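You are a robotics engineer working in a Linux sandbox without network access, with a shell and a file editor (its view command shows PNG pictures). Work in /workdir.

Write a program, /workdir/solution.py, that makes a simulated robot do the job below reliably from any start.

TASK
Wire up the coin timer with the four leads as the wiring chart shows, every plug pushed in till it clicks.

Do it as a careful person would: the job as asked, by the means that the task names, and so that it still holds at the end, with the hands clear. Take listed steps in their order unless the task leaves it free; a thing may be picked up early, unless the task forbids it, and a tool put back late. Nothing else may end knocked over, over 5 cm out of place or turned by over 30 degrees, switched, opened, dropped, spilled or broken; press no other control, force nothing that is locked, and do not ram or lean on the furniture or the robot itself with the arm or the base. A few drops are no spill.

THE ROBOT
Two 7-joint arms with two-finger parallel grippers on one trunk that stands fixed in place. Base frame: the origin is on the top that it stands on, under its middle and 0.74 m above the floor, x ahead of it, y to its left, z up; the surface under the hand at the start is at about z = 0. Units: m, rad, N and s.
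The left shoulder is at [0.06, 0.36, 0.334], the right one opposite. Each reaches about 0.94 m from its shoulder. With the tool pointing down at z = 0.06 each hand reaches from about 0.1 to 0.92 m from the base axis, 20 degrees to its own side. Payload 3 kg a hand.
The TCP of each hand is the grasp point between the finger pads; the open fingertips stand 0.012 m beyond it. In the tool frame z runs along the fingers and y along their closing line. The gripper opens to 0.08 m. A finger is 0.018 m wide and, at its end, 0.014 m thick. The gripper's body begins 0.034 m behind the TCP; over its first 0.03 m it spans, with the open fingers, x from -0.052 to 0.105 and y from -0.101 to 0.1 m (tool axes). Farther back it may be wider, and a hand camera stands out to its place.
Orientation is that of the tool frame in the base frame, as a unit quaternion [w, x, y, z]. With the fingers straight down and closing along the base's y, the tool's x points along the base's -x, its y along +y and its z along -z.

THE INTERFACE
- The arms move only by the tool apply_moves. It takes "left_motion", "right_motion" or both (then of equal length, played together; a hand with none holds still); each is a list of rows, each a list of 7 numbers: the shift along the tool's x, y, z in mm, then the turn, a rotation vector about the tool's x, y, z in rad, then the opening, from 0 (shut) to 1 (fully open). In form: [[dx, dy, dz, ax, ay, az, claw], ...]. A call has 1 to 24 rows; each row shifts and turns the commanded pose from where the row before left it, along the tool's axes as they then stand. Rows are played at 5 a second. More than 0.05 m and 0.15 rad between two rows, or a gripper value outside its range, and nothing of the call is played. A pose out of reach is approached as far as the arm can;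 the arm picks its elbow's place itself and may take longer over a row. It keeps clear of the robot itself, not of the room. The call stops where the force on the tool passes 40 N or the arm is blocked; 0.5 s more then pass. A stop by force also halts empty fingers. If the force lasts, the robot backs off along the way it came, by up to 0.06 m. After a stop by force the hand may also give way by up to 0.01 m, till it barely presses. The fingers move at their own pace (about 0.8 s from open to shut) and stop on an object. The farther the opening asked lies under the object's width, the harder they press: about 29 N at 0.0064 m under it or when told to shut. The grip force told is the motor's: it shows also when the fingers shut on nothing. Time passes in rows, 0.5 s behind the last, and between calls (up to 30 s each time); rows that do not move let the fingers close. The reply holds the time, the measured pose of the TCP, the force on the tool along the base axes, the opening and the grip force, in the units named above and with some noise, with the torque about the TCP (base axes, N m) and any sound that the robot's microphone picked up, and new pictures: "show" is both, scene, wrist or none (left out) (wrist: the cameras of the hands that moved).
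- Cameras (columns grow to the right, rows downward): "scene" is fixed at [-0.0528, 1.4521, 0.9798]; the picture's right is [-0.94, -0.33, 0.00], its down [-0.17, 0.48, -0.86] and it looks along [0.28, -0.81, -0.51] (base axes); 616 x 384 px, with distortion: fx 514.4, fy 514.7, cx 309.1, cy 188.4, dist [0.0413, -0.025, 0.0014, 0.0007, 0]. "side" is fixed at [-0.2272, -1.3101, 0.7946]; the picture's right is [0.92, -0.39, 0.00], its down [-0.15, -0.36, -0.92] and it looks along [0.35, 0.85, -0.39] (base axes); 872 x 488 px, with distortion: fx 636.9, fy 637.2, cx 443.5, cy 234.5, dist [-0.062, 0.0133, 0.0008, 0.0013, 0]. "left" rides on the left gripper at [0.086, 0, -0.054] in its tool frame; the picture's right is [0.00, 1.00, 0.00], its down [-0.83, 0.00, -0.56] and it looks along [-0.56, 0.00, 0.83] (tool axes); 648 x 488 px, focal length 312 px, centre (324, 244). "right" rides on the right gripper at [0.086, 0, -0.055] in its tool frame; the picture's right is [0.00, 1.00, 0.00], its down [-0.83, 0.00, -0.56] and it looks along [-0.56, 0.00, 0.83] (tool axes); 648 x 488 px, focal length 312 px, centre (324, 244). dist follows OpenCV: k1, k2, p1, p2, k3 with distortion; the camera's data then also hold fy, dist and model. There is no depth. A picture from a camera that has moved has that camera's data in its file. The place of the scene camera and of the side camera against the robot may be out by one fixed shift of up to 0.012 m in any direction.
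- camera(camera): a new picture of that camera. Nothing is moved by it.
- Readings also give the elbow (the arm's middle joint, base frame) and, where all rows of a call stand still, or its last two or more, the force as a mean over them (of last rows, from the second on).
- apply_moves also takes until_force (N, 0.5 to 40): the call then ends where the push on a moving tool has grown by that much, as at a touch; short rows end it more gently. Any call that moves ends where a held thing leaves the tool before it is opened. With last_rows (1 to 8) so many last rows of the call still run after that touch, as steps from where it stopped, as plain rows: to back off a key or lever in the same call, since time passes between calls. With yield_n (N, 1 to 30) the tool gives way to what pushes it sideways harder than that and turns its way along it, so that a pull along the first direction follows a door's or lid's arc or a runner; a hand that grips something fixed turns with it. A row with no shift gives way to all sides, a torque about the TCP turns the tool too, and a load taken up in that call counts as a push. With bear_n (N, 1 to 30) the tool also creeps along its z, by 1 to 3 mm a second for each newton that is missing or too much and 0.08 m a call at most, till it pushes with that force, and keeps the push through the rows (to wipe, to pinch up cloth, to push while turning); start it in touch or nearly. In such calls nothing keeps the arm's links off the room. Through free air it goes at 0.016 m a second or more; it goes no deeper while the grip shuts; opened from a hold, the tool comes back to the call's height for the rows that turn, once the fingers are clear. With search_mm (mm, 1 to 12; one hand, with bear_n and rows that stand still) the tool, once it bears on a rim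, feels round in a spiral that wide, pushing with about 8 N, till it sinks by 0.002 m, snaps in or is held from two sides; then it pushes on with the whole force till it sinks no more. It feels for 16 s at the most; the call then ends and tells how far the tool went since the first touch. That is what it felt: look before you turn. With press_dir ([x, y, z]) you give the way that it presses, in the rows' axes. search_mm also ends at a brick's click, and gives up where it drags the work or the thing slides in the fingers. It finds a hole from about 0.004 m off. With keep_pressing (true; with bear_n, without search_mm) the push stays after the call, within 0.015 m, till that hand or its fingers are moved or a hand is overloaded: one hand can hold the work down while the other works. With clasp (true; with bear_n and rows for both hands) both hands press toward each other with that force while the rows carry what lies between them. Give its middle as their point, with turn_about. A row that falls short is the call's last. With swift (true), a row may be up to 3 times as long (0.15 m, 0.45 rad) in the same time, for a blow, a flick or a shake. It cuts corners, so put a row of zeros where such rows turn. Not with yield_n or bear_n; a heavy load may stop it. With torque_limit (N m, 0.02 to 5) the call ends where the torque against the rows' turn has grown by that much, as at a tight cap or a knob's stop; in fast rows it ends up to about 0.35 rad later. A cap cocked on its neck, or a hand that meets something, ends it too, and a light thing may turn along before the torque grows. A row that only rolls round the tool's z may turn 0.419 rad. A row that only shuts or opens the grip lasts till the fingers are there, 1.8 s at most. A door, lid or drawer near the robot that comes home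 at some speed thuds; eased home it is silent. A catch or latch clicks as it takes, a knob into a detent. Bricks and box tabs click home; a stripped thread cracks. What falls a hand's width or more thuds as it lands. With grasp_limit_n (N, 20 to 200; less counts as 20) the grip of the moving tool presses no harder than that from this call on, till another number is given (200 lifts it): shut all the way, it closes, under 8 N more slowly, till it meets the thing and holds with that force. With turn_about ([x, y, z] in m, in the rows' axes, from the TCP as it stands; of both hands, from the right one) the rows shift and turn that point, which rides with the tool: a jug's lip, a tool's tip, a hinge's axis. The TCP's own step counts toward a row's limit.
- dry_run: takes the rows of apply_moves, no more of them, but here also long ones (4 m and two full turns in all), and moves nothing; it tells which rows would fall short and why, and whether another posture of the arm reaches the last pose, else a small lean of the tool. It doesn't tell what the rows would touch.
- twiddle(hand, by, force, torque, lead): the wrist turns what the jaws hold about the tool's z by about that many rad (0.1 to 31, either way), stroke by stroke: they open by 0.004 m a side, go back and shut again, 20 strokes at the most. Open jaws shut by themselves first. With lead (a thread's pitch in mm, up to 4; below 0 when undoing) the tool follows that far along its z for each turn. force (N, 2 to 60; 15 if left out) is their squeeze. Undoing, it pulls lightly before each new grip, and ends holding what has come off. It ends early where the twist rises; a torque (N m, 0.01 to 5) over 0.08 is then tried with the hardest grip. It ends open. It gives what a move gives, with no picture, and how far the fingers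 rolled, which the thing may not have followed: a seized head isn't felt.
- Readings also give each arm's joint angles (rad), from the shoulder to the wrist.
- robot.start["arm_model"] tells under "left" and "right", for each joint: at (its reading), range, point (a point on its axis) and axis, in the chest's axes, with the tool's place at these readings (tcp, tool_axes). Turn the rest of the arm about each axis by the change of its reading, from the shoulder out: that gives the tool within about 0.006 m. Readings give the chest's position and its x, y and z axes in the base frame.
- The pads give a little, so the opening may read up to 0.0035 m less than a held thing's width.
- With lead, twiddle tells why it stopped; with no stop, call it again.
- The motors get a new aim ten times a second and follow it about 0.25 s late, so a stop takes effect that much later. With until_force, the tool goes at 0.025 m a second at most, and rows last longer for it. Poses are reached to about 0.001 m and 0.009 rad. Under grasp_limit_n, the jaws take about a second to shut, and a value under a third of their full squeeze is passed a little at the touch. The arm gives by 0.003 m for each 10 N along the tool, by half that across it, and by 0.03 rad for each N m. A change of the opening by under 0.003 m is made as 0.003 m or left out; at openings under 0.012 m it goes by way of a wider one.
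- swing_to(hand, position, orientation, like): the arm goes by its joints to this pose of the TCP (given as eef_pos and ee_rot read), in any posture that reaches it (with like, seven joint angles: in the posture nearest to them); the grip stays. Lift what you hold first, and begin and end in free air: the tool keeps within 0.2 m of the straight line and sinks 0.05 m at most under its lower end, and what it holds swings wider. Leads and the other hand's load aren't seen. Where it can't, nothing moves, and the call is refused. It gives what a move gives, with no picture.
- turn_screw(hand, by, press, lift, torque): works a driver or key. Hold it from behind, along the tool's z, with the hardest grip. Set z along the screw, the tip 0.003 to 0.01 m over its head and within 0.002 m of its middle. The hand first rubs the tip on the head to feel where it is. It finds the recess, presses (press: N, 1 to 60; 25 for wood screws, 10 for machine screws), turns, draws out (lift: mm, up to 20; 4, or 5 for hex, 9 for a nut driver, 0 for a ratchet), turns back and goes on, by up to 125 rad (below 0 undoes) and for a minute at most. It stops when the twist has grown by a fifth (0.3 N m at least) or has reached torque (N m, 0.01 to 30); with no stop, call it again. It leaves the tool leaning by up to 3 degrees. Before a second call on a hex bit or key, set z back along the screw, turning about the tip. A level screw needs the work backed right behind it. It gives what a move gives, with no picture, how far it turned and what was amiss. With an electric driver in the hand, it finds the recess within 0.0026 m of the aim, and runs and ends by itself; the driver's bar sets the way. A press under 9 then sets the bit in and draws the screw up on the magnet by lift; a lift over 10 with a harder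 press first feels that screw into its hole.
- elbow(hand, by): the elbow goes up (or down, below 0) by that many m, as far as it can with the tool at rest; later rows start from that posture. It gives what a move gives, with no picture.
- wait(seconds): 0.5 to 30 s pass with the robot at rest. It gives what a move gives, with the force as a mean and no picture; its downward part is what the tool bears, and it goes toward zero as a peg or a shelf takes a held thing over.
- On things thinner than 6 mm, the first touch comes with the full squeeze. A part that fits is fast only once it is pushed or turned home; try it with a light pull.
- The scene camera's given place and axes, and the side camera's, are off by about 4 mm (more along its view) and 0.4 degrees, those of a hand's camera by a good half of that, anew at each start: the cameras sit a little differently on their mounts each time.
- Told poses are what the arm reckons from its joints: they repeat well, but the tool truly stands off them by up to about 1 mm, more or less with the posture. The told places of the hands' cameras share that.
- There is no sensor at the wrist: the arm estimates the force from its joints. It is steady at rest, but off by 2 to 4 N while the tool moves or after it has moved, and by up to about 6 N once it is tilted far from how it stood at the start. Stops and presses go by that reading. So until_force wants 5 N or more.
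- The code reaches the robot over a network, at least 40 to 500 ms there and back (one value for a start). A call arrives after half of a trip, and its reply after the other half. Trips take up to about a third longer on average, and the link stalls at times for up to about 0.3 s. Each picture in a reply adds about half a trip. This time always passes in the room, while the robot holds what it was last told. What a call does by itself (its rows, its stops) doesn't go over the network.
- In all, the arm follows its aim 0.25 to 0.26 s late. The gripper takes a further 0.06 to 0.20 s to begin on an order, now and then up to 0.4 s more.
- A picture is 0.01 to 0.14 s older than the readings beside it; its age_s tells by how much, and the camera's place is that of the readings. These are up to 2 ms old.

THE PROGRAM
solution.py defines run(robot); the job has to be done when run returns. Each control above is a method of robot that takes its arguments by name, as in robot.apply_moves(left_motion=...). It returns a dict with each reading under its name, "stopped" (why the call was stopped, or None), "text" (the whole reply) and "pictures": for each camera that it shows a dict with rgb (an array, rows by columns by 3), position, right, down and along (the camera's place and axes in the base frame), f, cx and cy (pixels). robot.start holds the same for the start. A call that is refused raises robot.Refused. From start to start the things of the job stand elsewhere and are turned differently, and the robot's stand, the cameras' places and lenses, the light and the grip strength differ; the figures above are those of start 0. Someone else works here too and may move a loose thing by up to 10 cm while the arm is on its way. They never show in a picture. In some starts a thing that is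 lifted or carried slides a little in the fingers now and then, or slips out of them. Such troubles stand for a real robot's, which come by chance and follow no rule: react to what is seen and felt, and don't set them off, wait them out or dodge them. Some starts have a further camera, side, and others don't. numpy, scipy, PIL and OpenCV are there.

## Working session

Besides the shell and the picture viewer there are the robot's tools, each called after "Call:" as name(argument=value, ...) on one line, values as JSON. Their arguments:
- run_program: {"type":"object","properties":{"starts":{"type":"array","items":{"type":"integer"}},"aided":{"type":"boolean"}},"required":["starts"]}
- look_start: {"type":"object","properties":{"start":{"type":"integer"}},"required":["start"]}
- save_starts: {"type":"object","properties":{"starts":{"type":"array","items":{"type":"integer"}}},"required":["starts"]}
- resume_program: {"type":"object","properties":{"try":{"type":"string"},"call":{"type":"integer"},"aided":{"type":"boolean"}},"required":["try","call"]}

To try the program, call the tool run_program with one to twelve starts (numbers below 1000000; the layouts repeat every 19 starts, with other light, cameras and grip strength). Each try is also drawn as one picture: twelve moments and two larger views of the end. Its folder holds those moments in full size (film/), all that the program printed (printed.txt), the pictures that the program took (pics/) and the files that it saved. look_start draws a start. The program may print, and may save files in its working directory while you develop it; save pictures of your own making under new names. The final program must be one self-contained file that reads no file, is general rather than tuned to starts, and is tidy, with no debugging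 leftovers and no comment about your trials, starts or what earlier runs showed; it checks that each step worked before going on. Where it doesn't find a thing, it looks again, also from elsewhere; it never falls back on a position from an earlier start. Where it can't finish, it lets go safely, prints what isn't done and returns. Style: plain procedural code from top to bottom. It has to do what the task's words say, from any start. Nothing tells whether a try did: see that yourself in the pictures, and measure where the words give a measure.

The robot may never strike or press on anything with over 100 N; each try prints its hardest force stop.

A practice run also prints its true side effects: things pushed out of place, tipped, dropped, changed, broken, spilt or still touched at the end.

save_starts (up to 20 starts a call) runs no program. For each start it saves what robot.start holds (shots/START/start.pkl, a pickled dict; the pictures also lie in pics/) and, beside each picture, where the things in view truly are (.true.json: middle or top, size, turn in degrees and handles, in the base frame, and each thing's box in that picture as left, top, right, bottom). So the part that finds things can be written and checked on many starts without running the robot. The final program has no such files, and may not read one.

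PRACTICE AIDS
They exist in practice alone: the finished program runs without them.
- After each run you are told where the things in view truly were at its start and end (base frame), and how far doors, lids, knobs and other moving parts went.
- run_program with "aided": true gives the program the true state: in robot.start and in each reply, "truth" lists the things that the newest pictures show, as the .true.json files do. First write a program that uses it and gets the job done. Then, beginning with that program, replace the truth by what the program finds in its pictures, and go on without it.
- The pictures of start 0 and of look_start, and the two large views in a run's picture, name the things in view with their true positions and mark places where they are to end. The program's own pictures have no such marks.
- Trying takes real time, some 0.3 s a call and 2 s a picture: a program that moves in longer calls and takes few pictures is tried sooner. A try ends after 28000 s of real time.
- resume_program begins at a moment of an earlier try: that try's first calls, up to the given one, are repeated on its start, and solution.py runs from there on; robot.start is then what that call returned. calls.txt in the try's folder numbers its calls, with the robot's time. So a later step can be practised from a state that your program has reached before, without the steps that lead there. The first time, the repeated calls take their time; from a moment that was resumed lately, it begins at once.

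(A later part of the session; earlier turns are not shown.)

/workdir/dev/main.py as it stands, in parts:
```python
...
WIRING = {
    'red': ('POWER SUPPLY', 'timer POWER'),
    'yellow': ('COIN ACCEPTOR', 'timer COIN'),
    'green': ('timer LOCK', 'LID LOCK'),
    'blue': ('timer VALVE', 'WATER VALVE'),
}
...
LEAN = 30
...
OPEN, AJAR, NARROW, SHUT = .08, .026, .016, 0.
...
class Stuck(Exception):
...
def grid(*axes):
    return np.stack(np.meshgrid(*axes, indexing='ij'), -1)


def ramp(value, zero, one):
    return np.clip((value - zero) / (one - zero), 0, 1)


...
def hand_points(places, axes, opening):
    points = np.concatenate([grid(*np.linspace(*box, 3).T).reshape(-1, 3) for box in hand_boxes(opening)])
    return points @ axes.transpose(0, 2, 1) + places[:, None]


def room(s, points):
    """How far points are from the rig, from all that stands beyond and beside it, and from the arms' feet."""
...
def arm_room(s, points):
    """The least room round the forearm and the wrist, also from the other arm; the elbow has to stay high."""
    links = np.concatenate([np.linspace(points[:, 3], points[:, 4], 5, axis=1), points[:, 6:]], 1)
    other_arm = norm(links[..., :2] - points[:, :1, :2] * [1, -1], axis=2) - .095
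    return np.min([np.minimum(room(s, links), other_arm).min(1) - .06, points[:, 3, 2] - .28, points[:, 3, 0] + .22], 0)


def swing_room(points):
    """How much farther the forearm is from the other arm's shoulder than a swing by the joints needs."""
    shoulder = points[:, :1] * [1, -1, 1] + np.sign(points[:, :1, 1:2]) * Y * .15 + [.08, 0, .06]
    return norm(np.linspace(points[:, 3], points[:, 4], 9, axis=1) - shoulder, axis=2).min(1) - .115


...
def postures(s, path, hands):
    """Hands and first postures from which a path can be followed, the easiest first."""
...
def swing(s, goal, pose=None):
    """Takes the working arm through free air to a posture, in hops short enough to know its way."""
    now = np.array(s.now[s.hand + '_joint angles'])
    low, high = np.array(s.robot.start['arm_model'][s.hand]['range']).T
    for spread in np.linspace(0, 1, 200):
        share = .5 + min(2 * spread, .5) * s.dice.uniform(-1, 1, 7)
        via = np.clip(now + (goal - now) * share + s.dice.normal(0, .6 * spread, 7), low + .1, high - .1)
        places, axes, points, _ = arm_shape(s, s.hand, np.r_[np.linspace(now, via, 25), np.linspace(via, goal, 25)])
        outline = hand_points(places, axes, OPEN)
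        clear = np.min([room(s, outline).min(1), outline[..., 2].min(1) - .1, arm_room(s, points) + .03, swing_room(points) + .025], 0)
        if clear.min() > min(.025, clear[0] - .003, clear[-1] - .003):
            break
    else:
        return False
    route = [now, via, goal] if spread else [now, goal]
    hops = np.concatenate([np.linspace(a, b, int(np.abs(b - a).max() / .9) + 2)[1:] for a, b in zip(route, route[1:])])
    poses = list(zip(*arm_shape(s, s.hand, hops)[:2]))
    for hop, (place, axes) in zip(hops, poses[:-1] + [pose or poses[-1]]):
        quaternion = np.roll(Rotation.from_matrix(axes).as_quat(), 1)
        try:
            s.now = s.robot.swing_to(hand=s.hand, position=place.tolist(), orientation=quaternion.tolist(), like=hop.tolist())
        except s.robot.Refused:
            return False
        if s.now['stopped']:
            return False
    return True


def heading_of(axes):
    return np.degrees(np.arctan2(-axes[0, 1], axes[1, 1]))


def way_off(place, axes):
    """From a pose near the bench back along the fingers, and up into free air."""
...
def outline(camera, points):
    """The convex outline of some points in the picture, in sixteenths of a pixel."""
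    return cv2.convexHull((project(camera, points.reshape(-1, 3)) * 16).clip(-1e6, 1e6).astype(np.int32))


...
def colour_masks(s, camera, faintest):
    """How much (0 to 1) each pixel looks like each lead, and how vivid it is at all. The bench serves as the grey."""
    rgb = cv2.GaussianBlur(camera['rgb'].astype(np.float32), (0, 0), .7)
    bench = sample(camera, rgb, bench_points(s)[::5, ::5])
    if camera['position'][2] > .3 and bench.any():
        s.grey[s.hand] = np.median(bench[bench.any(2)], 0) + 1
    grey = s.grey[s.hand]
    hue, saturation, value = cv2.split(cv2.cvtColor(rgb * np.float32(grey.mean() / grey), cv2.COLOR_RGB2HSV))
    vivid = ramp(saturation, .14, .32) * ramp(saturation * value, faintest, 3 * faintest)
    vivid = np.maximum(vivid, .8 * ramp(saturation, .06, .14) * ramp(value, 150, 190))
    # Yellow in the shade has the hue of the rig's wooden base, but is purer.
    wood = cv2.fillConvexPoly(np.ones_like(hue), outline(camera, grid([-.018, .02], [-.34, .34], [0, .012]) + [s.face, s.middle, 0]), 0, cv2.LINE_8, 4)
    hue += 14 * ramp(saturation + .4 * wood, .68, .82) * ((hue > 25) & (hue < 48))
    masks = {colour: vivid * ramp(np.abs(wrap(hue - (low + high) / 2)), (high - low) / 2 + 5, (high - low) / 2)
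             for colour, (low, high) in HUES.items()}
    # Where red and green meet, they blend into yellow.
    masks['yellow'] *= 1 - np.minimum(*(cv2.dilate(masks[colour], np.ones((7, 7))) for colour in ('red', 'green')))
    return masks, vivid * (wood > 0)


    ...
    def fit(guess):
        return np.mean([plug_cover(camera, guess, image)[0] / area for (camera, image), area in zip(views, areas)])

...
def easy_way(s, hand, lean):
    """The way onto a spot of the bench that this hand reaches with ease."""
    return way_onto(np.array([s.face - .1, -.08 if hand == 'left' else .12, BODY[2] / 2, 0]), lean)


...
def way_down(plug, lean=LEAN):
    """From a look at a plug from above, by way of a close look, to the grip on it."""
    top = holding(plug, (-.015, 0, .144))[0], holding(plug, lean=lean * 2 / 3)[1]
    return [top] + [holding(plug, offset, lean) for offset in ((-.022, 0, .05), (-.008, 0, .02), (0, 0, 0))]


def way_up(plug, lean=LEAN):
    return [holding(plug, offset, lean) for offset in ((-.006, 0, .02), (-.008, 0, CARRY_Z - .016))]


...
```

```bash
cd /workdir; python3 -m pyflakes dev/main.py 2>&1 | head; python3 - <<'E'
import ast,re
src=open('dev/main.py').read()
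t=ast.parse(src)
names=[n.name for n in t.body if isinstance(n,(ast.FunctionDef,ast.ClassDef))]
for n in t.body:
    if isinstance(n,ast.Assign):
        for x in ast.walk(n.targets[0]):
            if isinstance(x,ast.Name): names.append(x.id)
for n in names:
    if len(re.findall(r'\b'+n+r'\b',src))<2: print('unused',n)
print(max(map(len,src.splitlines())), 'truth' in src, 'open(' in src, src.count('print('))
E
cp dev/main.py solution.py; md5sum dev/main.py solution.py dev/main_v11.py; cat dev/hook.py | head -130
```

```text
python3.13: No module named pyflakes
unused heading_of
151 False False 2
2f97ac6d7ec90ee3cc8dc19257a3948d  dev/main.py
2f97ac6d7ec90ee3cc8dc19257a3948d  solution.py
2f97ac6d7ec90ee3cc8dc19257a3948d  dev/main_v11.py


# ======== development logging
import time as _t, pickle as _pk
MOST_STEPS=40
_LOG=open('log.txt','w');_G=globals();_S=[None];_T=[None];_N=[0];_RES=None
_SH={'POWER SUPPLY':'rL','timer POWER':'rR','COIN ACCEPTOR':'yL','timer COIN':'yR','timer LOCK':'gL','LID LOCK':'gR','timer VALVE':'bL','WATER VALVE':'bR'}
def _f(v):
    if isinstance(v,np.ndarray):
        if v.shape==(4,): return '[%.0f %.0f %.0f]'%((_S[0].face-v[0])*1000,(v[1]-_S[0].middle)*1000,v[3])
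        if v.shape==(3,): return '[%.1f %.1f %.1f]'%tuple(v*1000)
        return str(np.round(v,1).tolist()).replace(' ','')
    if isinstance(v,(float,np.floating)): return '%.3g'%v
    if isinstance(v,(list,tuple)): return '('+' '.join(_f(x) for x in v)+')'
    if isinstance(v,(dict,SimpleNamespace)): return ''
    return _SH.get(str(v),str(v))
def log(*a): print('%4.0f #%d'%(_S[0].now['time'] if _S[0] else 0,_N[0]),*[_f(x) for x in a],file=_LOG,flush=True)
def _truth(col=None):
    T=_T[0]
    if not T: return []
    T=T['things'] if isinstance(T,dict) else T;o=[]
    for t in T:
        if 'plug' in t['name'] and (col is None or col in t['name']):
            c=t['name'].split()[0];h=t['yaw']+90;g=np.append(np.array(t['centre'])+turned(h)@X*(-.003 if c in FLAT else -.0014),wrap(h))
            o.append((c[0],g,'z%.0f'%(g[2]*1000),t['tilt'],round((t['foot_top_z'][1]-t['foot_top_z'][0])*1000)))
    return o
def _wrap(name,pre=None,post=None):
    f=_G[name]
    def g(*a,**k):
        if a and isinstance(a[0],SimpleNamespace): _S[0]=a[0]
        if pre: pre(*a,**k)
        r=f(*a,**k)
        if post: post(r,*a,**k)
        return r
    _G[name]=g
class _R:
    def __init__(o,r): o.r=r;o.start=r.start;o.Refused=r.Refused
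    def __getattr__(o,n):
        def g(**k):
            try: r=getattr(o.r,n)(**k)
            except o.r.Refused as e: log('  !refused',n,str(e)[:100]);raise
            _N[0]+=1
            if n=='camera': _T[0]=r.get('truth');return r
            if n=='dry_run':
                if 'short' in r['text']: log('  !dry',r['text'][25:130].replace('\n',' '))
                return r
            x=' '.join(l for l in r['text'].split('\n') if not l.startswith(('left_','right_','time','chest','stopped','stops so far','head pan')) and 'joints allow' not in l)
            st=(r.get('stopped') or '').replace('stopped in ','').replace('the force on the tool changed by as much as was asked','FORCE').split('; the commanded')[0].replace('the left tool went since the first touch','').replace('the right tool went since the first touch','')
            x=x.replace('the left tool went since the first touch','').replace('the right tool went since the first touch','')
            if (st or x) and not ('snap' in x and 'bear_n' in k and 'search_mm' not in k): log('  !',n[:5],'srch'*('search_mm' in k),st[:100],x[:120],r.get(_S[0].hand+'_force'))
            return r
        return g
def _near(col,p):
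    T=_truth(col)
    return min(T,key=lambda t:norm(t[1][:3]-p[:3])) if T else None
def _dump(kind,s,cam,**k):
    c={a:b for a,b in cam.items() if a not in('masks','grey','rgb','vivid')};c['png']=cv2.imencode('.png',cam['rgb'][...,::-1])[1]
    _pk.dump(dict(cam=c,pose=tool_pose(s),truth=_T[0],face=s.face,middle=s.middle,grey=s.grey[s.hand],width=width(s),**k),open('%s_%03d.pkl'%(kind,_N[0]),'wb'))
def _presurvey(s,o):
    _pk.dump(dict(s={k:v for k,v in vars(s).items() if k not in('robot','view','now','foreseen','places','putting','taking','going_on','strain','landings','off_bench','laying','gripping','rough','spots')},start={k:v for k,v in s.robot.start.items() if k in('arm_model','chest axes','chest position')}),open('state_%03d.pkl'%_N[0],'wb'));s._at=_N[0]
def _survey(r,s,o):
    log('SURVEY@%d'%s._at,'home',len(s.home),*['open:'+_SH[p] for p in s.filled-s.home],*[_SH[p]+_f(v) for p,v in s.loose.items()],'/','stack',''.join(c[0] for c in s.stack),*['%s>%s:%.0f'%(a[0],b[0],v) for (a,b),v in crossings(s,s.view).items() if v>1],*['MISSING:'+_SH[p] for p in PORTS if p not in s.filled and p not in s.loose])
    _dump('survey',s,s.view,loose=s.loose,filled=s.filled,home=s.home)
    bad=[t for t in _truth() if (t[1][2]<.03 or t[1][0]<s.face-.0165) and (abs(t[3]-90)>4 or t[4]>16 or t[1][2]>.009 or min([norm(t[1][:2]-p[:2])+abs(wrap(t[1][3]-p[3]))/3000 for p in s.loose.values()]+[1])>.008)]
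    if bad: log('   odd',*bad)
def _inhand(r,s,cam,port):
    col=LEAD[port]
    p=tool_pose(s)[0]-HOLD;t=_near(col,p);s._ih=('ih',r if r is None else [r[0]*1000,round(90+r[1]*57.3)],*(('true',t[1][:3]-p,t[3],round(t[1][3])) if t else ()));_dump('hand',s,cam,colour=col,lifted=s.lifted)
    if r is None: log(' ',*s._ih,'w',width(s)*1000)
def _pick(r,s,port,skew,lean,sh):
    t=_near(LEAD[port],s.loose[port])
    log('  pick',port,s.hand[0],'sk%d l%d%s'%(skew,lean,' sh'*(s.lifted>0)),r,'w',width(s)*1000,*(('err',turned(r[3]-skew).T@(r[:3]-turned(r[3])@X*(.008+.00018*abs(skew))+turned(r[3]-skew)@X*.008-t[1][:3]-Z*s.lifted),round(wrap(r[3]-skew-t[1][3]))) if r is not None and t else ('line',_LINE.get('pick_up'),t)))
def _push(r,s,aim,home):
    log('  push',r,tool_pose(s)[0]-home[0],'lean%.0f'%np.degrees(np.arcsin(home[1][0,2])),*s._ih,*s._po,'F',np.array(s.now[s.hand+'_force'])/1000)
    if not r:
        cam=picture(s,4);_dump('fail',s,cam);p=tool_pose(s)[0]-HOLD;t=_near(None,p)
        if t: log('    after',t[1][:3]-p,t[3],round(t[1][3]))
def _pl(s,p): return '%s(%.0f,%.0f)'%('~'*bool(s.rough[p]),(s.face-s.places[p,0])*1e3,(s.places[p,1]-s.middle)*1e3)
def _plan(r,s):
    i,p,m=r[1];log('  plan %.1f |'%r[0],list(_SH.values())[i]+('' if p==i else _pl(s,p))+(_pl(s,m) if s.rough[m] else ''))
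import sys as _sys
_LINE={}
def _lines(name):
    f=_G[name]
    def prof(fr,ev,arg):
        if ev=='return' and fr.f_code is f.__code__: _LINE[name]=fr.f_lineno-f.__code__.co_firstlineno
    def g(*a,**k):
        _sys.setprofile(prof)
        try: return f(*a,**k)
        finally: _sys.setprofile(None)
    _G[name]=g
_lines('pick_up')
_wrap('hidden_share',post=lambda r,*a:r>.03 and log('  hidden',r))
_wrap('within_reach',post=lambda r,s,p:r or log('  unreachable',p))
_wrap('measure',post=lambda r,s,*a:log('  measure None') if r is None else r[2] and log('  dip',r[2]))
_wrap('survey',pre=_presurvey,post=_survey)
_wrap('check_camera',post=lambda r,s:r or log('camera FAILED',s.hand))
_wrap('find_rig',post=lambda r,s:log('rig %.1f %.1f'%(s.face*1000,s.middle*1000),s.camera_shift['left'],s.camera_shift['right']))
_wrap('size_up_reach',post=lambda r,s:log('rolls',*[_SH[p]+'%d'%g[5] for p,g in s.goals.items() if g[5]]))
_wrap('find_port',post=lambda r,c,p,f:setattr(_S[0],'_po',('port',r[0]-p,r[1])))
_wrap('in_hand',post=_inhand)
_wrap('connect',post=lambda r,s,port:r or log('CONNECT',port,r))
_wrap('shift',post=lambda r,s,port,spot,l:log('STEP' if l is None else 'LIFT',port,spot,'' if l is None else l,r))
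_wrap('plan',post=_plan)
_wrap('tug',post=lambda r,s,p:log('TUG',p,r))
_wrap('pull_out',post=lambda r,s,p:log('PULLOUT',p,r))
_wrap('grip_seated',post=lambda r,s,p,w:r or log('SEATED grip failed',p))
_wrap('lay_down',pre=lambda *a:log('  laydown'))
_wrap('swing',post=lambda r,s,g,p=None:r or log('  swing failed',s.hand,np.array(s.now[s.hand+'_joint angles']),g))
_wrap('pick_up',post=_pick)
_wrap('push',post=_push)
_wrap('move',post=lambda r,s,p,*a,**k:r or s.now['stopped'] or log('  move short',tool_pose(s)[0]-p[-1][0],norm(turn_between(tool_pose(s)[1],p[-1][1]))))
_run=run
def run(robot):
    t=_t.time();R=_R(robot)
    if _RES:
        D=_pk.loads(_RES[1]);R.start={**robot.start,**D['start']};_N[0]=_RES[0]
        def back(s): vars(s).update(D['s']);_S[0]=s
        _G['get_ready']=back;_G['find_rig']=_G['size_up_reach']=lambda s:None
    _run(R);log('END real',_t.time()-t,'cpu',_t.process_time(),open('printed.txt').read() if 0 else '')
```

```bash
cd /workdir; awk 'length>130{print FILENAME":"NR": "length": "$0}' dev/main.py | cut -c1-200
```

```text
dev/main.py:294: 135:         clear = np.min([room(s, outline).min(1), outline[..., 2].min(1) - .1, arm_room(s, points) + .03, swing_room(points) + .025], 0)
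dev/main.py:375: 151:     wood = cv2.fillConvexPoly(np.ones_like(hue), outline(camera, grid([-.018, .02], [-.34, .34], [0, .012]) + [s.face, s.middle, 0]), 0, cv2.LINE_8, 4)
dev/main.py:490: 134:             score, guess = max(((fit(plug + change), plug + change) for change in np.r_[changes, -changes]), key=lambda pair: pair[0])
dev/main.py:679: 134:     return any(postures(s, way_down(held, lean) + way_up(held, lean) + easy_way(s, hand, lean), [hand]) for held, lean, hand in grips)
dev/main.py:768: 135:         clear = np.hypot(np.maximum(np.abs(ahead + .006) - .018, 0), aside) - np.r_[.03 + .01 * seated, np.full(len(points) - 2, .013)]
dev/main.py:1327: 140:                         clicked=False, misses=0, done=[], lifted=0, lean=LEAN, stack=tuple(WIRING), home=set(), landed=set(), on_edge=set(),
```

```bash
cd /workdir/dev; python3 - <<'E'
p='main.py';s=open(p).read()
def rep(a,b):
    global s
    assert s.count(a)==1,a
    s=s.replace(a,b)
rep('''def heading_of(axes):
    return np.degrees(np.arctan2(-axes[0, 1], axes[1, 1]))


''','')
rep('''        outline = hand_points(places, axes, OPEN)
        clear = np.min([room(s, outline).min(1), outline[..., 2].min(1) - .1, arm_room(s, points) + .03, swing_room(points) + .025], 0)
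''','''        skin = hand_points(places, axes, OPEN)
        clear = np.min([room(s, skin).min(1), skin[..., 2].min(1) - .1, arm_room(s, points) + .03, swing_room(points) + .025], 0)
''')
rep('''    wood = cv2.fillConvexPoly(np.ones_like(hue), outline(camera, grid([-.018, .02], [-.34, .34], [0, .012]) + [s.face, s.middle, 0]), 0, cv2.LINE_8, 4)
    hue += 14 * ramp(saturation + .4 * wood, .68, .82) * ((hue > 25) & (hue < 48))
''','''    base = outline(camera, grid([-.018, .02], [-.34, .34], [0, .012]) + [s.face, s.middle, 0])
    off_base = cv2.fillConvexPoly(np.ones_like(hue), base, 0, cv2.LINE_8, 4)
    hue += 14 * ramp(saturation + .4 * off_base, .68, .82) * ((hue > 25) & (hue < 48))
''')
rep("return masks, vivid * (wood > 0)","return masks, vivid * (off_base > 0)")
rep('''            score, guess = max(((fit(plug + change), plug + change) for change in np.r_[changes, -changes]), key=lambda pair: pair[0])
''','''            score, guess = max(((fit(guess), guess) for guess in plug + np.r_[changes, -changes]), key=lambda pair: pair[0])
''')
rep('''    return any(postures(s, way_down(held, lean) + way_up(held, lean) + easy_way(s, hand, lean), [hand]) for held, lean, hand in grips)
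''','''    return any(postures(s, way_down(held, lean) + way_up(held, lean) + easy_way(s, hand, lean), [hand])
               for held, lean, hand in grips)
''')
rep('''        clear = np.hypot(np.maximum(np.abs(ahead + .006) - .018, 0), aside) - np.r_[.03 + .01 * seated, np.full(len(points) - 2, .013)]
''','''        needed = np.r_[.03 + .01 * seated, np.full(len(points) - 2, .013)]
        clear = np.hypot(np.maximum(np.abs(ahead + .006) - .018, 0), aside) - needed
''')
rep('''                        clicked=False, misses=0, done=[], lifted=0, lean=LEAN, stack=tuple(WIRING), home=set(), landed=set(), on_edge=set(),
''','''                        clicked=False, misses=0, done=[], lifted=0, lean=LEAN, stack=tuple(WIRING),
                        home=set(), landed=set(), on_edge=set(),
''')
open(p,'w').write(s)
E
grep -n "wood" main.py; diff main_v11.py main.py | wc -l; cp main.py main_v12.py; cp main.py ../solution.py; cd ..; python3 -c "import solution; print('ok')"; sed -n 1,30p dev/p2.py
```

```text
370:    # Yellow in the shade has the hue of the rig's wooden base, but is purer.
41
ok
# whole job on a stand-in robot with an ideal cable
from p1 import *
class Fake:
    class Refused(Exception): pass
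    def __init__(o,s): o.s=s;o.start=s.robot.start
    def put(o,hand,j):
        n=dict(o.s.now);P,R,_,_=arm_shape(o.s,hand,np.array([j]));n[hand+'_joint angles']=list(j);n[hand+'_eef_pos']=P[0];n[hand+'_ee_rot']=np.roll(Rotation.from_matrix(R[0]).as_quat(),1);n['stopped']=None;return n
    def swing_to(o,hand,position,orientation,like): o.hops+=1;return o.put(hand,like)
    def dry_run(o,**k): return {'text':''}
    hops=0
O=[];LAST=[None]
def pk(s,port,skew,lean,sh): O[-1]+=':'+s.hand[0]+('%+d'%skew if skew else '')+('' if lean in(10,30) else 'l%d'%lean);return None
M.pick_up=pk
m0=M.make_move
def put(s,i,p,lift=False):
    port=list(LEAD)[i];m=MATE[port];N=lambda v:NOISE*s.dice.normal(0,v)
    if p is None: s.filled.add(port);s.home.add(port);del s.loose[port];p=seated_plug(s,port)
    else: s.loose[port]=p+[N(.002),N(.002),0,N(4)-10*outward(i)*lift];p=s.loose[port]
    q=s.loose.get(m,seated_plug(s,m))
    if m in s.loose and not lift:
        d=norm(q[:2]-p[:2])
        if d>.33: q[:2]=p[:2]+(q[:2]-p[:2])*.33/d;O[-1]+='drag%.0f'%((d-.33)*1000)
        g=outward(i^1)*(q[1]-p[1])
        if port in s.filled: q[0]+=max(.003,(s.face-q[0]-.06)*.17)+N(.002);q[1]+=outward(i^1)*(.005-(g-.08)*.11)+N(.002)
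        q[3]=outward(i^1)*np.clip((g-.11)*290+N(8),-25,60)
    c=LEAD[port];B=bow(np.array([p,q] if i%2==0 else [q,p]));z=np.full(48,.007)
    for pt in s.filled.intersection(WIRING[c]):
        near=np.abs(B[:,1]-port_place(s,pt)[1])<.07;z[near]=(.003+.039*ramp(s.face-B[:,0],.13,.045))[near]
    s.cables[c]=np.c_[B,z]
def mm(s,i,place,mate):
```

Call:
run_program(starts=[114,115,116,117,118,119,120,121,122,123,124,125], aided=false)

```text
start 114: the program ran to its end; ended at 1110 s after 498 calls; force stops 0; side effects: none; picture: runs/030_start114/film.png
truly, at the start (base frame, m): green lead middle [0.263, 0.317, 0.003]; green plug middle [0.362, 0.394, 0.007], turned -81.0 degrees; green plug middle [0.382, 0.275, 0.007], turned -81.0 degrees; red lead middle [0.283, 0.088, 0.003]; red plug middle [0.398, 0.135, 0.007], turned -97.0 degrees; red plug middle [0.384, 0.016, 0.007], turned -97.0 degrees; blue lead middle [0.28, -0.008, 0.004]; blue plug middle [0.375, 0.071, 0.007], turned -79.0 degrees; blue plug middle [0.398, -0.047, 0.007], turned -79.0 degrees; yellow lead middle [0.26, -0.194, 0.003]; yellow plug middle [0.361, -0.12, 0.007], turned -83.0 degrees; yellow plug middle [0.377, -0.239, 0.007], turned -83.0 degrees; wiring chart middle [0.641, 0.073, 0.163], turned -87.0 degrees; tall bamboo middle [0.365, -0.33, 0.099], turned -55.0 degrees; desk bell middle [0.89, -0.06, 0.031], turned -90.0 degrees; short bamboo middle [0.365, -0.385, 0.069], turned -140.0 degrees
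truly, at the end (base frame, m): green lead middle [0.325, 0.023, 0.021]; green plug middle [0.428, 0.114, 0.042], turned -90.0 degrees; green plug middle [0.428, -0.072, 0.042], turned -90.0 degrees; red lead middle [0.327, 0.257, 0.018]; red plug middle [0.426, 0.355, 0.042], turned -90.0 degrees; red plug middle [0.426, 0.162, 0.042], turned -90.0 degrees; blue lead middle [0.326, -0.079, 0.021]; blue plug middle [0.426, 0.018, 0.042], turned -89.0 degrees; blue plug middle [0.426, -0.175, 0.042], turned -90.0 degrees; yellow lead middle [0.327, 0.158, 0.017]; yellow plug middle [0.428, 0.252, 0.042], turned -90.0 degrees; yellow plug middle [0.428, 0.066, 0.042], turned -90.0 degrees; pine sprig middle [0.368, -0.764, 0.07], turned -90.0 degrees; wiring chart middle [0.641, 0.073, 0.163], turned -87.0 degrees; sprig stand middle [0.33, -0.8, 0.014], turned -90.0 degrees
All four leads are plugged in.

start 115: the program ran to its end; ended at 733 s after 331 calls; force stops 0; side effects: none; picture: runs/030_start115/film.png
truly, at the start (base frame, m): green lead middle [0.281, 0.301, 0.004]; green plug middle [0.407, 0.3, 0.007], turned -119.0 degrees; green plug middle [0.349, 0.195, 0.007], turned -119.0 degrees; red lead middle [0.27, 0.242, 0.003]; red plug middle [0.394, 0.248, 0.007], turned -116.0 degrees; red plug middle [0.341, 0.14, 0.007], turned -116.0 degrees; blue lead middle [0.26, 0.023, 0.003]; blue plug middle [0.368, 0.085, 0.007], turned -89.0 degrees; blue plug middle [0.37, -0.035, 0.007], turned -89.0 degrees; yellow lead middle [0.21, -0.127, 0.003]; yellow plug middle [0.336, -0.13, 0.007], turned -120.0 degrees; yellow plug middle [0.276, -0.234, 0.007], turned -120.0 degrees; wiring chart middle [0.627, 0.124, 0.163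], turned -92.0 degrees; tall bamboo middle [0.365, -0.33, 0.099], turned -55.0 degrees
truly, at the end (base frame, m): green lead middle [0.326, 0.022, 0.02]; green plug middle [0.428, 0.114, 0.042], turned -90.0 degrees; green plug middle [0.428, -0.072, 0.042], turned -90.0 degrees; red lead middle [0.326, 0.259, 0.02]; red plug middle [0.426, 0.355, 0.042], turned -91.0 degrees; red plug middle [0.426, 0.163, 0.042], turned -92.0 degrees; blue lead middle [0.326, -0.079, 0.02]; blue plug middle [0.426, 0.018, 0.042], turned -91.0 degrees; blue plug middle [0.426, -0.175, 0.042], turned -90.0 degrees; yellow lead middle [0.326, 0.162, 0.021]; yellow plug middle [0.428, 0.252, 0.042], turned -91.0 degrees; yellow plug middle [0.428, 0.066, 0.042], turned -91.0 degrees; pine sprig middle [0.368, -0.764, 0.07], turned -90.0 degrees; wiring chart middle [0.627, 0.124, 0.163], turned -92.0 degrees; sprig stand middle [0.33, -0.8, 0.014], turned -90.0 degrees
All four leads are plugged in.

start 116: the program ran to its end; ended at 1147 s after 461 calls; force stops 0; side effects: none; picture: runs/030_start116/film.png
truly, at the start (base frame, m): green lead middle [0.281, 0.363, 0.003]; green plug middle [0.377, 0.444, 0.007], turned -79.0 degrees; green plug middle [0.401, 0.326, 0.007], turned -79.0 degrees; red lead middle [0.219, 0.161, 0.004]; red plug middle [0.327, 0.208, 0.007], turned -98.0 degrees; red plug middle [0.326, 0.086, 0.007], turned -101.0 degrees; blue lead middle [0.26, 0.06, 0.003]; blue plug middle [0.345, 0.154, 0.007], turned -72.0 degrees; blue plug middle [0.38, 0.039, 0.007], turned -72.0 degrees; yellow lead middle [0.287, -0.085, 0.003]; yellow plug middle [0.404, -0.038, 0.007], turned -97.0 degrees; yellow plug middle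 [0.39, -0.157, 0.007], turned -97.0 degrees; wiring chart middle [0.615, 0.005, 0.163], turned -90.0 degrees; tall bamboo middle [0.365, -0.33, 0.099], turned -55.0 degrees; short bamboo middle [0.365, -0.385, 0.069], turned -140.0 degrees; purple kale rosette middle [0.29, -0.345, 0.044], turned -90.0 degrees
truly, at the end (base frame, m): green lead middle [0.327, 0.022, 0.018]; green plug middle [0.428, 0.114, 0.042], turned -90.0 degrees; green plug middle [0.428, -0.072, 0.042], turned -90.0 degrees; red lead middle [0.327, 0.257, 0.018]; red plug middle [0.426, 0.355, 0.042], turned -90.0 degrees; red plug middle [0.426, 0.162, 0.042], turned -90.0 degrees; blue lead middle [0.327, -0.079, 0.02]; blue plug middle [0.426, 0.018, 0.042], turned -90.0 degrees; blue plug middle [0.426, -0.175, 0.043], turned -89.0 degrees; yellow lead middle [0.326, 0.158, 0.02]; yellow plug middle [0.428, 0.252, 0.042], turned -90.0 degrees; yellow plug middle [0.428, 0.066, 0.042], turned -90.0 degrees; wiring chart middle [0.615, 0.005, 0.163], turned -90.0 degrees; chestnut jelly bar middle [0.29, 0.74, 0.012], turned -95.0 degrees
All four leads are plugged in.

start 117: the program ran to its end; ended at 715 s after 315 calls; force stops 0; side effects: none; picture: runs/030_start117/film.png
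truly, at the start (base frame, m): green lead middle [0.259, 0.208, 0.003]; green plug middle [0.351, 0.292, 0.007], turned -76.0 degrees; green plug middle [0.382, 0.176, 0.007], turned -77.0 degrees; red lead middle [0.229, 0.168, 0.004]; red plug middle [0.337, 0.231, 0.007], turned -89.0 degrees; red plug middle [0.339, 0.111, 0.007], turned -89.0 degrees; blue lead middle [0.285, -0.011, 0.003]; blue plug middle [0.377, 0.072, 0.007], turned -80.0 degrees; blue plug middle [0.405, -0.046, 0.007], turned -77.0 degrees; yellow lead middle [0.256, -0.016, 0.004]; yellow plug middle [0.377, 0.0, 0.007], turned -115.0 degrees; yellow plug middle [0.339, -0.117, 0.007], turned -113.0 degrees; wiring chart middle [0.641, 0.117, 0.163], turned -89.0 degrees; tall bamboo middle [0.365, -0.33, 0.099], turned -55.0 degrees; desk bell middle [0.89, -0.06, 0.031], turned -90.0 degrees
truly, at the end (base frame, m): green lead middle [0.326, 0.02, 0.021]; green plug middle [0.428, 0.114, 0.043], turned -90.0 degrees; green plug middle [0.428, -0.072, 0.042], turned -90.0 degrees; red lead middle [0.326, 0.26, 0.02]; red plug middle [0.426, 0.355, 0.042], turned -91.0 degrees; red plug middle [0.426, 0.162, 0.042], turned -91.0 degrees; blue lead middle [0.326, -0.078, 0.02]; blue plug middle [0.426, 0.018, 0.042], turned -90.0 degrees; blue plug middle [0.426, -0.175, 0.042], turned -90.0 degrees; yellow lead middle [0.326, 0.159, 0.019]; yellow plug middle [0.428, 0.252, 0.042], turned -91.0 degrees; yellow plug middle [0.428, 0.066, 0.042], turned -90.0 degrees; wiring chart middle [0.641, 0.117, 0.163], turned -89.0 degrees; chestnut jelly bar middle [0.29, 0.74, 0.012], turned -95.0 degrees
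All four leads are plugged in.

start 118: the program ran to its end; ended at 777 s after 317 calls; force stops 0; side effects: none; picture: runs/030_start118/film.png
truly, at the start (base frame, m): green lead middle [0.257, 0.275, 0.003]; green plug middle [0.381, 0.296, 0.007], turned -109.0 degrees; green plug middle [0.343, 0.182, 0.007], turned -106.0 degrees; red lead middle [0.227, 0.155, 0.004]; red plug middle [0.33, 0.233, 0.007], turned -81.0 degrees; red plug middle [0.339, 0.105, 0.007], turned -83.0 degrees; blue lead middle [0.243, 0.002, 0.003]; blue plug middle [0.351, 0.062, 0.007], turned -90.0 degrees; blue plug middle [0.352, -0.058, 0.007], turned -90.0 degrees; yellow lead middle [0.27, -0.112, 0.003]; yellow plug middle [0.403, -0.104, 0.007], turned -122.0 degrees; yellow plug middle [0.339, -0.205, 0.007], turned -122.0 degrees; wiring chart middle [0.625, 0.094, 0.163], turned -87.0 degrees; tall bamboo middle [0.365, -0.33, 0.099], turned -55.0 degrees
truly, at the end (base frame, m): green lead middle [0.325, 0.021, 0.021]; green plug middle [0.428, 0.114, 0.042], turned -90.0 degrees; green plug middle [0.428, -0.072, 0.042], turned -90.0 degrees; red lead middle [0.326, 0.259, 0.02]; red plug middle [0.426, 0.355, 0.042], turned -90.0 degrees; red plug middle [0.426, 0.162, 0.042], turned -90.0 degrees; blue lead middle [0.326, -0.078, 0.02]; blue plug middle [0.426, 0.018, 0.042], turned -90.0 degrees; blue plug middle [0.426, -0.175, 0.042], turned -90.0 degrees; yellow lead middle [0.327, 0.148, 0.02]; yellow plug middle [0.428, 0.252, 0.042], turned -90.0 degrees; yellow plug middle [0.428, 0.066, 0.042], turned -90.0 degrees; wiring chart middle [0.625, 0.094, 0.163], turned -87.0 degrees; chestnut jelly bar middle [0.29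, 0.74, 0.012], turned -95.0 degrees
All four leads are plugged in.

start 119: the program ran to its end; ended at 1156 s after 500 calls; force stops 0; side effects: none; picture: runs/030_start119/film.png
truly, at the start (base frame, m): green lead middle [0.236, 0.408, 0.004]; green plug middle [0.339, 0.48, 0.007], turned -84.0 degrees; green plug middle [0.352, 0.361, 0.007], turned -82.0 degrees; red lead middle [0.27, 0.309, 0.004]; red plug middle [0.393, 0.317, 0.007], turned -116.0 degrees; red plug middle [0.343, 0.207, 0.007], turned -116.0 degrees; blue lead middle [0.288, 0.232, 0.003]; blue plug middle [0.412, 0.224, 0.007], turned -123.0 degrees; blue plug middle [0.347, 0.123, 0.007], turned -123.0 degrees; yellow lead middle [0.265, -0.077, 0.003]; yellow plug middle [0.311, 0.04, 0.007], turned -50.0 degrees; yellow plug middle [0.388, -0.052, 0.007], turned -50.0 degrees; wiring chart middle [0.629, 0.153, 0.163], turned -89.0 degrees; tall bamboo middle [0.365, -0.28, 0.099], turned -55.0 degrees
truly, at the end (base frame, m): green lead middle [0.327, 0.072, 0.017]; green plug middle [0.428, 0.164, 0.042], turned -90.0 degrees; green plug middle [0.428, -0.022, 0.042], turned -90.0 degrees; red lead middle [0.326, 0.311, 0.021]; red plug middle [0.426, 0.405, 0.042], turned -90.0 degrees; red plug middle [0.426, 0.212, 0.042], turned -90.0 degrees; blue lead middle [0.327, -0.027, 0.018]; blue plug middle [0.426, 0.068, 0.042], turned -90.0 degrees; blue plug middle [0.426, -0.125, 0.042], turned -90.0 degrees; yellow lead middle [0.326, 0.208, 0.019]; yellow plug middle [0.428, 0.302, 0.042], turned -90.0 degrees; yellow plug middle [0.428, 0.116, 0.042], turned -90.0 degrees; wiring chart middle [0.629, 0.153, 0.163], turned -89.0 degrees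; chestnut jelly bar middle [0.29, 0.79, 0.012], turned -95.0 degrees
All four leads are plugged in.

start 120: the program ran to its end; ended at 913 s after 387 calls; force stops 0; side effects: none; picture: runs/030_start120/film.png
truly, at the start (base frame, m): green lead middle [0.305, 0.389, 0.003]; green plug middle [0.422, 0.435, 0.007], turned -97.0 degrees; green plug middle [0.407, 0.316, 0.007], turned -97.0 degrees; red lead middle [0.294, 0.191, 0.003]; red plug middle [0.387, 0.274, 0.007], turned -77.0 degrees; red plug middle [0.413, 0.157, 0.007], turned -77.0 degrees; blue lead middle [0.237, 0.071, 0.003]; blue plug middle [0.36, 0.089, 0.007], turned -111.0 degrees; blue plug middle [0.318, -0.023, 0.007], turned -111.0 degrees; yellow lead middle [0.146, -0.181, 0.003]; yellow plug middle [0.233, -0.09, 0.007], turned -72.0 degrees; yellow plug middle [0.27, -0.204, 0.007], turned -72.0 degrees; wiring chart middle [0.632, 0.175, 0.163], turned -94.0 degrees; tall bamboo middle [0.365, -0.33, 0.099], turned -55.0 degrees
truly, at the end (base frame, m): green lead middle [0.326, 0.021, 0.02]; green plug middle [0.428, 0.114, 0.042], turned -90.0 degrees; green plug middle [0.428, -0.072, 0.042], turned -90.0 degrees; red lead middle [0.326, 0.259, 0.02]; red plug middle [0.426, 0.355, 0.042], turned -90.0 degrees; red plug middle [0.426, 0.162, 0.042], turned -90.0 degrees; blue lead middle [0.326, -0.078, 0.02]; blue plug middle [0.426, 0.018, 0.042], turned -90.0 degrees; blue plug middle [0.426, -0.175, 0.042], turned -89.0 degrees; yellow lead middle [0.326, 0.159, 0.021]; yellow plug middle [0.428, 0.252, 0.042], turned -90.0 degrees; yellow plug middle [0.428, 0.066, 0.042], turned -90.0 degrees; pine sprig middle [0.368, -0.764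, 0.07], turned -90.0 degrees; wiring chart middle [0.632, 0.175, 0.163], turned -94.0 degrees; sprig stand middle [0.33, -0.8, 0.014], turned -90.0 degrees
All four leads are plugged in.

start 121: the program ran to its end; ended at 1042 s after 471 calls; force stops 0; side effects: none; picture: runs/030_start121/film.png
truly, at the start (base frame, m): green lead middle [0.267, 0.371, 0.003]; green plug middle [0.389, 0.403, 0.007], turned -104.0 degrees; green plug middle [0.36, 0.286, 0.007], turned -104.0 degrees; red lead middle [0.195, 0.135, 0.004]; red plug middle [0.298, 0.204, 0.007], turned -85.0 degrees; red plug middle [0.309, 0.083, 0.007], turned -86.0 degrees; blue lead middle [0.272, 0.048, 0.003]; blue plug middle [0.341, 0.151, 0.007], turned -63.0 degrees; blue plug middle [0.397, 0.045, 0.007], turned -63.0 degrees; yellow lead middle [0.193, -0.045, 0.004]; yellow plug middle [0.302, 0.018, 0.007], turned -89.0 degrees; yellow plug middle [0.305, -0.102, 0.007], turned -88.0 degrees; wiring chart middle [0.623, 0.156, 0.163], turned -90.0 degrees; tall bamboo middle [0.365, -0.33, 0.099], turned -55.0 degrees
truly, at the end (base frame, m): green lead middle [0.327, 0.019, 0.019]; green plug middle [0.428, 0.114, 0.042], turned -90.0 degrees; green plug middle [0.428, -0.072, 0.042], turned -90.0 degrees; red lead middle [0.326, 0.261, 0.02]; red plug middle [0.426, 0.355, 0.042], turned -91.0 degrees; red plug middle [0.426, 0.162, 0.042], turned -90.0 degrees; blue lead middle [0.327, -0.079, 0.019]; blue plug middle [0.426, 0.018, 0.042], turned -90.0 degrees; blue plug middle [0.426, -0.175, 0.043], turned -89.0 degrees; yellow lead middle [0.327, 0.158, 0.018]; yellow plug middle [0.428, 0.252, 0.042], turned -90.0 degrees; yellow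 plug middle [0.428, 0.066, 0.042], turned -90.0 degrees; pine sprig middle [0.368, -0.764, 0.07], turned -90.0 degrees; wiring chart middle [0.623, 0.156, 0.163], turned -90.0 degrees; sprig stand middle [0.33, -0.8, 0.014], turned -90.0 degrees
All four leads are plugged in.

start 122: the program ran to its end; ended at 1133 s after 453 calls; force stops 1, the hardest at 52 N; side effects: none; picture: runs/030_start122/film.png
truly, at the start (base frame, m): green lead middle [0.279, 0.432, 0.003]; green plug middle [0.385, 0.5, 0.007], turned -86.0 degrees; green plug middle [0.394, 0.38, 0.007], turned -86.0 degrees; red lead middle [0.283, 0.183, 0.004]; red plug middle [0.392, 0.223, 0.007], turned -93.0 degrees; red plug middle [0.387, 0.103, 0.007], turned -93.0 degrees; blue lead middle [0.281, 0.07, 0.003]; blue plug middle [0.385, 0.139, 0.007], turned -85.0 degrees; blue plug middle [0.394, 0.019, 0.007], turned -85.0 degrees; yellow lead middle [0.187, 0.046, 0.003]; yellow plug middle [0.294, 0.112, 0.007], turned -88.0 degrees; yellow plug middle [0.301, -0.008, 0.007], turned -87.0 degrees; wiring chart middle [0.637, 0.134, 0.163], turned -92.0 degrees; tall bamboo middle [0.365, -0.23, 0.099], turned -55.0 degrees
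truly, at the end (base frame, m): green lead middle [0.327, 0.122, 0.018]; green plug middle [0.428, 0.214, 0.042], turned -90.0 degrees; green plug middle [0.428, 0.028, 0.042], turned -90.0 degrees; red lead middle [0.327, 0.37, 0.02]; red plug middle [0.426, 0.455, 0.043], turned -90.0 degrees; red plug middle [0.426, 0.262, 0.042], turned -91.0 degrees; blue lead middle [0.326, 0.022, 0.02]; blue plug middle [0.426, 0.118, 0.042], turned -90.0 degrees; blue plug middle [0.426, -0.075, 0.042], turned -89.0 degrees; yellow lead middle [0.327, 0.258, 0.018]; yellow plug middle [0.428, 0.352, 0.042], turned -90.0 degrees; yellow plug middle [0.428, 0.166, 0.042], turned -89.0 degrees; wiring chart middle [0.637, 0.134, 0.163], turned -92.0 degrees; chestnut jelly bar middle [0.29, 0.84, 0.012], turned -95.0 degrees
All four leads are plugged in.

start 123: the program ran to its end; ended at 746 s after 335 calls; force stops 0; side effects: none; picture: runs/030_start123/film.png
truly, at the start (base frame, m): green lead middle [0.275, 0.253, 0.003]; green plug middle [0.388, 0.313, 0.007], turned -90.0 degrees; green plug middle [0.383, 0.193, 0.007], turned -93.0 degrees; red lead middle [0.283, 0.22, 0.004]; red plug middle [0.393, 0.28, 0.007], turned -90.0 degrees; red plug middle [0.391, 0.16, 0.007], turned -91.0 degrees; blue lead middle [0.214, 0.075, 0.003]; blue plug middle [0.337, 0.09, 0.007], turned -112.0 degrees; blue plug middle [0.292, -0.022, 0.007], turned -112.0 degrees; yellow lead middle [0.287, -0.212, 0.003]; yellow plug middle [0.383, -0.132, 0.007], turned -79.0 degrees; yellow plug middle [0.407, -0.249, 0.007], turned -79.0 degrees; wiring chart middle [0.648, 0.071, 0.163], turned -92.0 degrees; tall bamboo middle [0.365, -0.33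, 0.099], turned -55.0 degrees; short bamboo middle [0.365, -0.385, 0.069], turned -140.0 degrees; purple kale rosette middle [0.29, -0.345, 0.044], turned -90.0 degrees
truly, at the end (base frame, m): green lead middle [0.326, 0.02, 0.02]; green plug middle [0.428, 0.114, 0.042], turned -90.0 degrees; green plug middle [0.428, -0.072, 0.042], turned -90.0 degrees; red lead middle [0.326, 0.259, 0.02]; red plug middle [0.426, 0.355, 0.042], turned -90.0 degrees; red plug middle [0.426, 0.162, 0.042], turned -90.0 degrees; blue lead middle [0.326, -0.08, 0.02]; blue plug middle [0.426, 0.018, 0.042], turned -90.0 degrees; blue plug middle [0.426, -0.175, 0.042], turned -90.0 degrees; yellow lead middle [0.326, 0.159, 0.021]; yellow plug middle [0.428, 0.252, 0.042], turned -90.0 degrees; yellow plug middle [0.428, 0.066, 0.042], turned -90.0 degrees; wiring chart middle [0.648, 0.071, 0.163], turned -92.0 degrees; chestnut jelly bar middle [0.29, 0.74, 0.012], turned -95.0 degrees
All four leads are plugged in.

start 124: the program ran to its end; ended at 1221 s after 471 calls; force stops 0; side effects: none; picture: runs/030_start124/film.png
truly, at the start (base frame, m): green lead middle [0.266, 0.387, 0.003]; green plug middle [0.391, 0.376, 0.007], turned -123.0 degrees; green plug middle [0.326, 0.276, 0.007], turned -123.0 degrees; red lead middle [0.26, 0.078, 0.003]; red plug middle [0.326, 0.183, 0.007], turned -61.0 degrees; red plug middle [0.384, 0.078, 0.007], turned -61.0 degrees; blue lead middle [0.274, -0.125, 0.004]; blue plug middle [0.331, -0.014, 0.007], turned -56.0 degrees; blue plug middle [0.397, -0.114, 0.007], turned -56.0 degrees; yellow lead middle [0.247, -0.194, 0.003]; yellow plug middle [0.372, -0.184, 0.007], turned -113.0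 degrees; yellow plug middle [0.324, -0.294, 0.007], turned -113.0 degrees; wiring chart middle [0.64, 0.056, 0.163], turned -88.0 degrees; tall bamboo middle [0.365, -0.38, 0.099], turned -55.0 degrees
truly, at the end (base frame, m): green lead middle [0.326, -0.027, 0.02]; green plug middle [0.428, 0.064, 0.042], turned -90.0 degrees; green plug middle [0.428, -0.122, 0.042], turned -90.0 degrees; red lead middle [0.327, 0.208, 0.019]; red plug middle [0.426, 0.305, 0.042], turned -91.0 degrees; red plug middle [0.426, 0.112, 0.042], turned -90.0 degrees; blue lead middle [0.326, -0.128, 0.02]; blue plug middle [0.426, -0.032, 0.042], turned -90.0 degrees; blue plug middle [0.426, -0.225, 0.042], turned -90.0 degrees; yellow lead middle [0.327, 0.11, 0.018]; yellow plug middle [0.428, 0.202, 0.042], turned -90.0 degrees; yellow plug middle [0.428, 0.016, 0.042], turned -90.0 degrees; pine sprig middle [0.368, -0.814, 0.07], turned -90.0 degrees; wiring chart middle [0.64, 0.056, 0.163], turned -88.0 degrees; sprig stand middle [0.33, -0.85, 0.014], turned -90.0 degrees; ornament base middle [0.34, -0.65, 0.034], turned -90.0 degrees
All four leads are plugged in.

start 125: the program ran to its end; ended at 806 s after 356 calls; force stops 0; side effects: none; picture: runs/030_start125/film.png
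truly, at the start (base frame, m): green lead middle [0.286, 0.225, 0.003]; green plug middle [0.38, 0.309, 0.007], turned -76.0 degrees; green plug middle [0.407, 0.192, 0.007], turned -77.0 degrees; red lead middle [0.254, 0.174, 0.004]; red plug middle [0.36, 0.248, 0.007], turned -80.0 degrees; red plug middle [0.363, 0.133, 0.007], turned -80.0 degrees; blue lead middle [0.247, 0.031, 0.003]; blue plug middle [0.369, 0.056, 0.007], turned -107.0 degrees; blue plug middle [0.334, -0.058, 0.007], turned -107.0 degrees; yellow lead middle [0.202, -0.16, 0.003]; yellow plug middle [0.316, -0.108, 0.007], turned -94.0 degrees; yellow plug middle [0.309, -0.227, 0.007], turned -94.0 degrees; wiring chart middle [0.624, 0.003, 0.163], turned -91.0 degrees
truly, at the end (base frame, m): green lead middle [0.326, 0.022, 0.019]; green plug middle [0.428, 0.114, 0.042], turned -90.0 degrees; green plug middle [0.428, -0.072, 0.042], turned -90.0 degrees; red lead middle [0.326, 0.26, 0.02]; red plug middle [0.426, 0.355, 0.042], turned -91.0 degrees; red plug middle [0.426, 0.162, 0.042], turned -91.0 degrees; blue lead middle [0.326, -0.078, 0.02]; blue plug middle [0.426, 0.018, 0.042], turned -90.0 degrees; blue plug middle [0.426, -0.175, 0.042], turned -91.0 degrees; yellow lead middle [0.326, 0.16, 0.02]; yellow plug middle [0.428, 0.252, 0.042], turned -91.0 degrees; yellow plug middle [0.428, 0.066, 0.042], turned -90.0 degrees; wiring chart middle [0.624, 0.003, 0.163], turned -91.0 degrees; chestnut jelly bar middle [0.29, 0.74, 0.012], turned -95.0 degrees
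All four leads are plugged in.
```

```bash
cd /workdir; md5sum solution.py dev/main.py; ls runs/030_start122 | head; grep -n -i "40 N\|passed\|block" runs/030_start122/calls.txt | cut -c1-260 | head; head -c 900 runs/030_start122/calls.txt
```

```text
20db80a63f0122a74deecfd845b8bc5a  solution.py
20db80a63f0122a74deecfd845b8bc5a  dev/main.py
calls.txt
film
film.png
pics
printed.txt
solution.py
1 1.1 s apply_moves
2 2.3 s apply_moves
3 2.6 s camera
4 4.8 s swing_to
5 6.7 s swing_to
6 7.0 s camera
7 9.5 s swing_to
8 11.8 s swing_to
9 14.6 s swing_to
10 16.6 s swing_to
11 19.2 s swing_to
12 19.5 s camera
13 22.8 s swing_to
14 23.1 s camera
15 31.1 s swing_to
16 32.8 s swing_to
17 33.1 s camera
18 42.8 s swing_to
19 45.0 s swing_to
20 45.3 s dry_run
21 45.8 s camera
22 50.6 s apply_moves
23 50.9 s camera
24 54.2 s apply_moves
25 55.6 s apply_moves
26 59.0 s apply_moves
27 64.0 s apply_moves
28 65.8 s apply_moves
29 67.2 s apply_moves
30 70.1 s apply_moves
31 72.3 s swing_to
32 74.3 s swing_to
33 74.6 s camera
34 80.5 s swing_to
35 82.7 s swing_to
36 85.2 s swing_to
37 88.0 s swing_to
38 90.4 s swing_to
39 90.8 s dry_run
40 91.0 s camera
41 96.6 s apply_moves
42 96.9 s camera
43 100.5 s apply_moves
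44 102.1 s apply_moves
45 120.6 s apply_moves
46 130.7 s apply_moves
47 136.6 s appl
```

View /workdir/runs/030_start122/film.png

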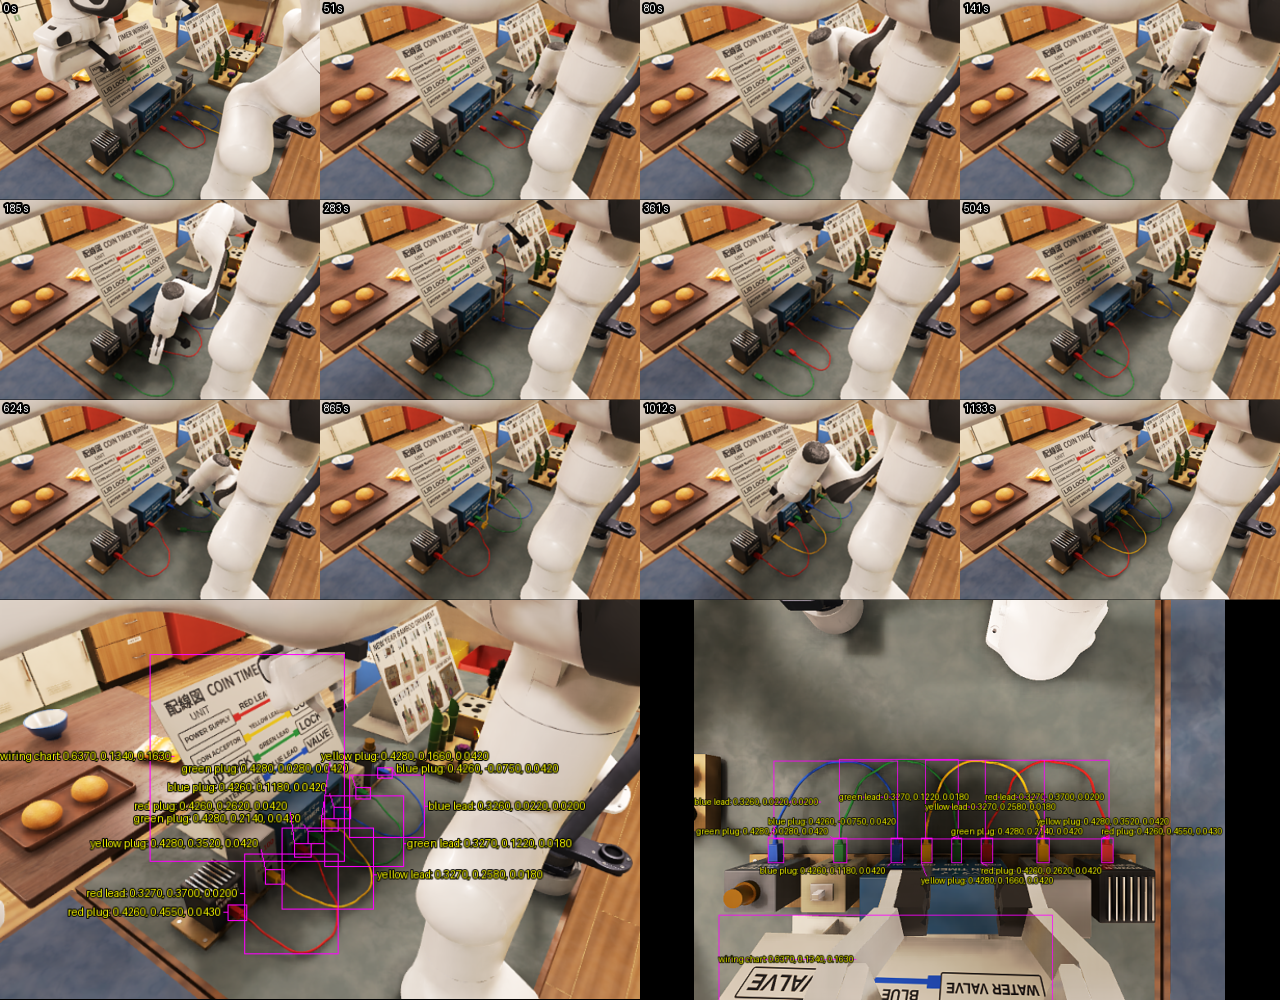

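```bash
cd /workdir; awk '{$1="";$2="";print}' runs/030_start122/calls.txt | sort | uniq -c | sort -rn | head; ls runs/030_start122/pics | wc -l; ls runs/030_start122/pics | head -4; cat runs/030_start122/printed.txt
```

```text
    237   s apply_moves
    110   s swing_to
     69   s camera
     34   s dry_run
146
000_left.json
000_left.png
000_right.json
000_right.png
All four leads are plugged in.
```

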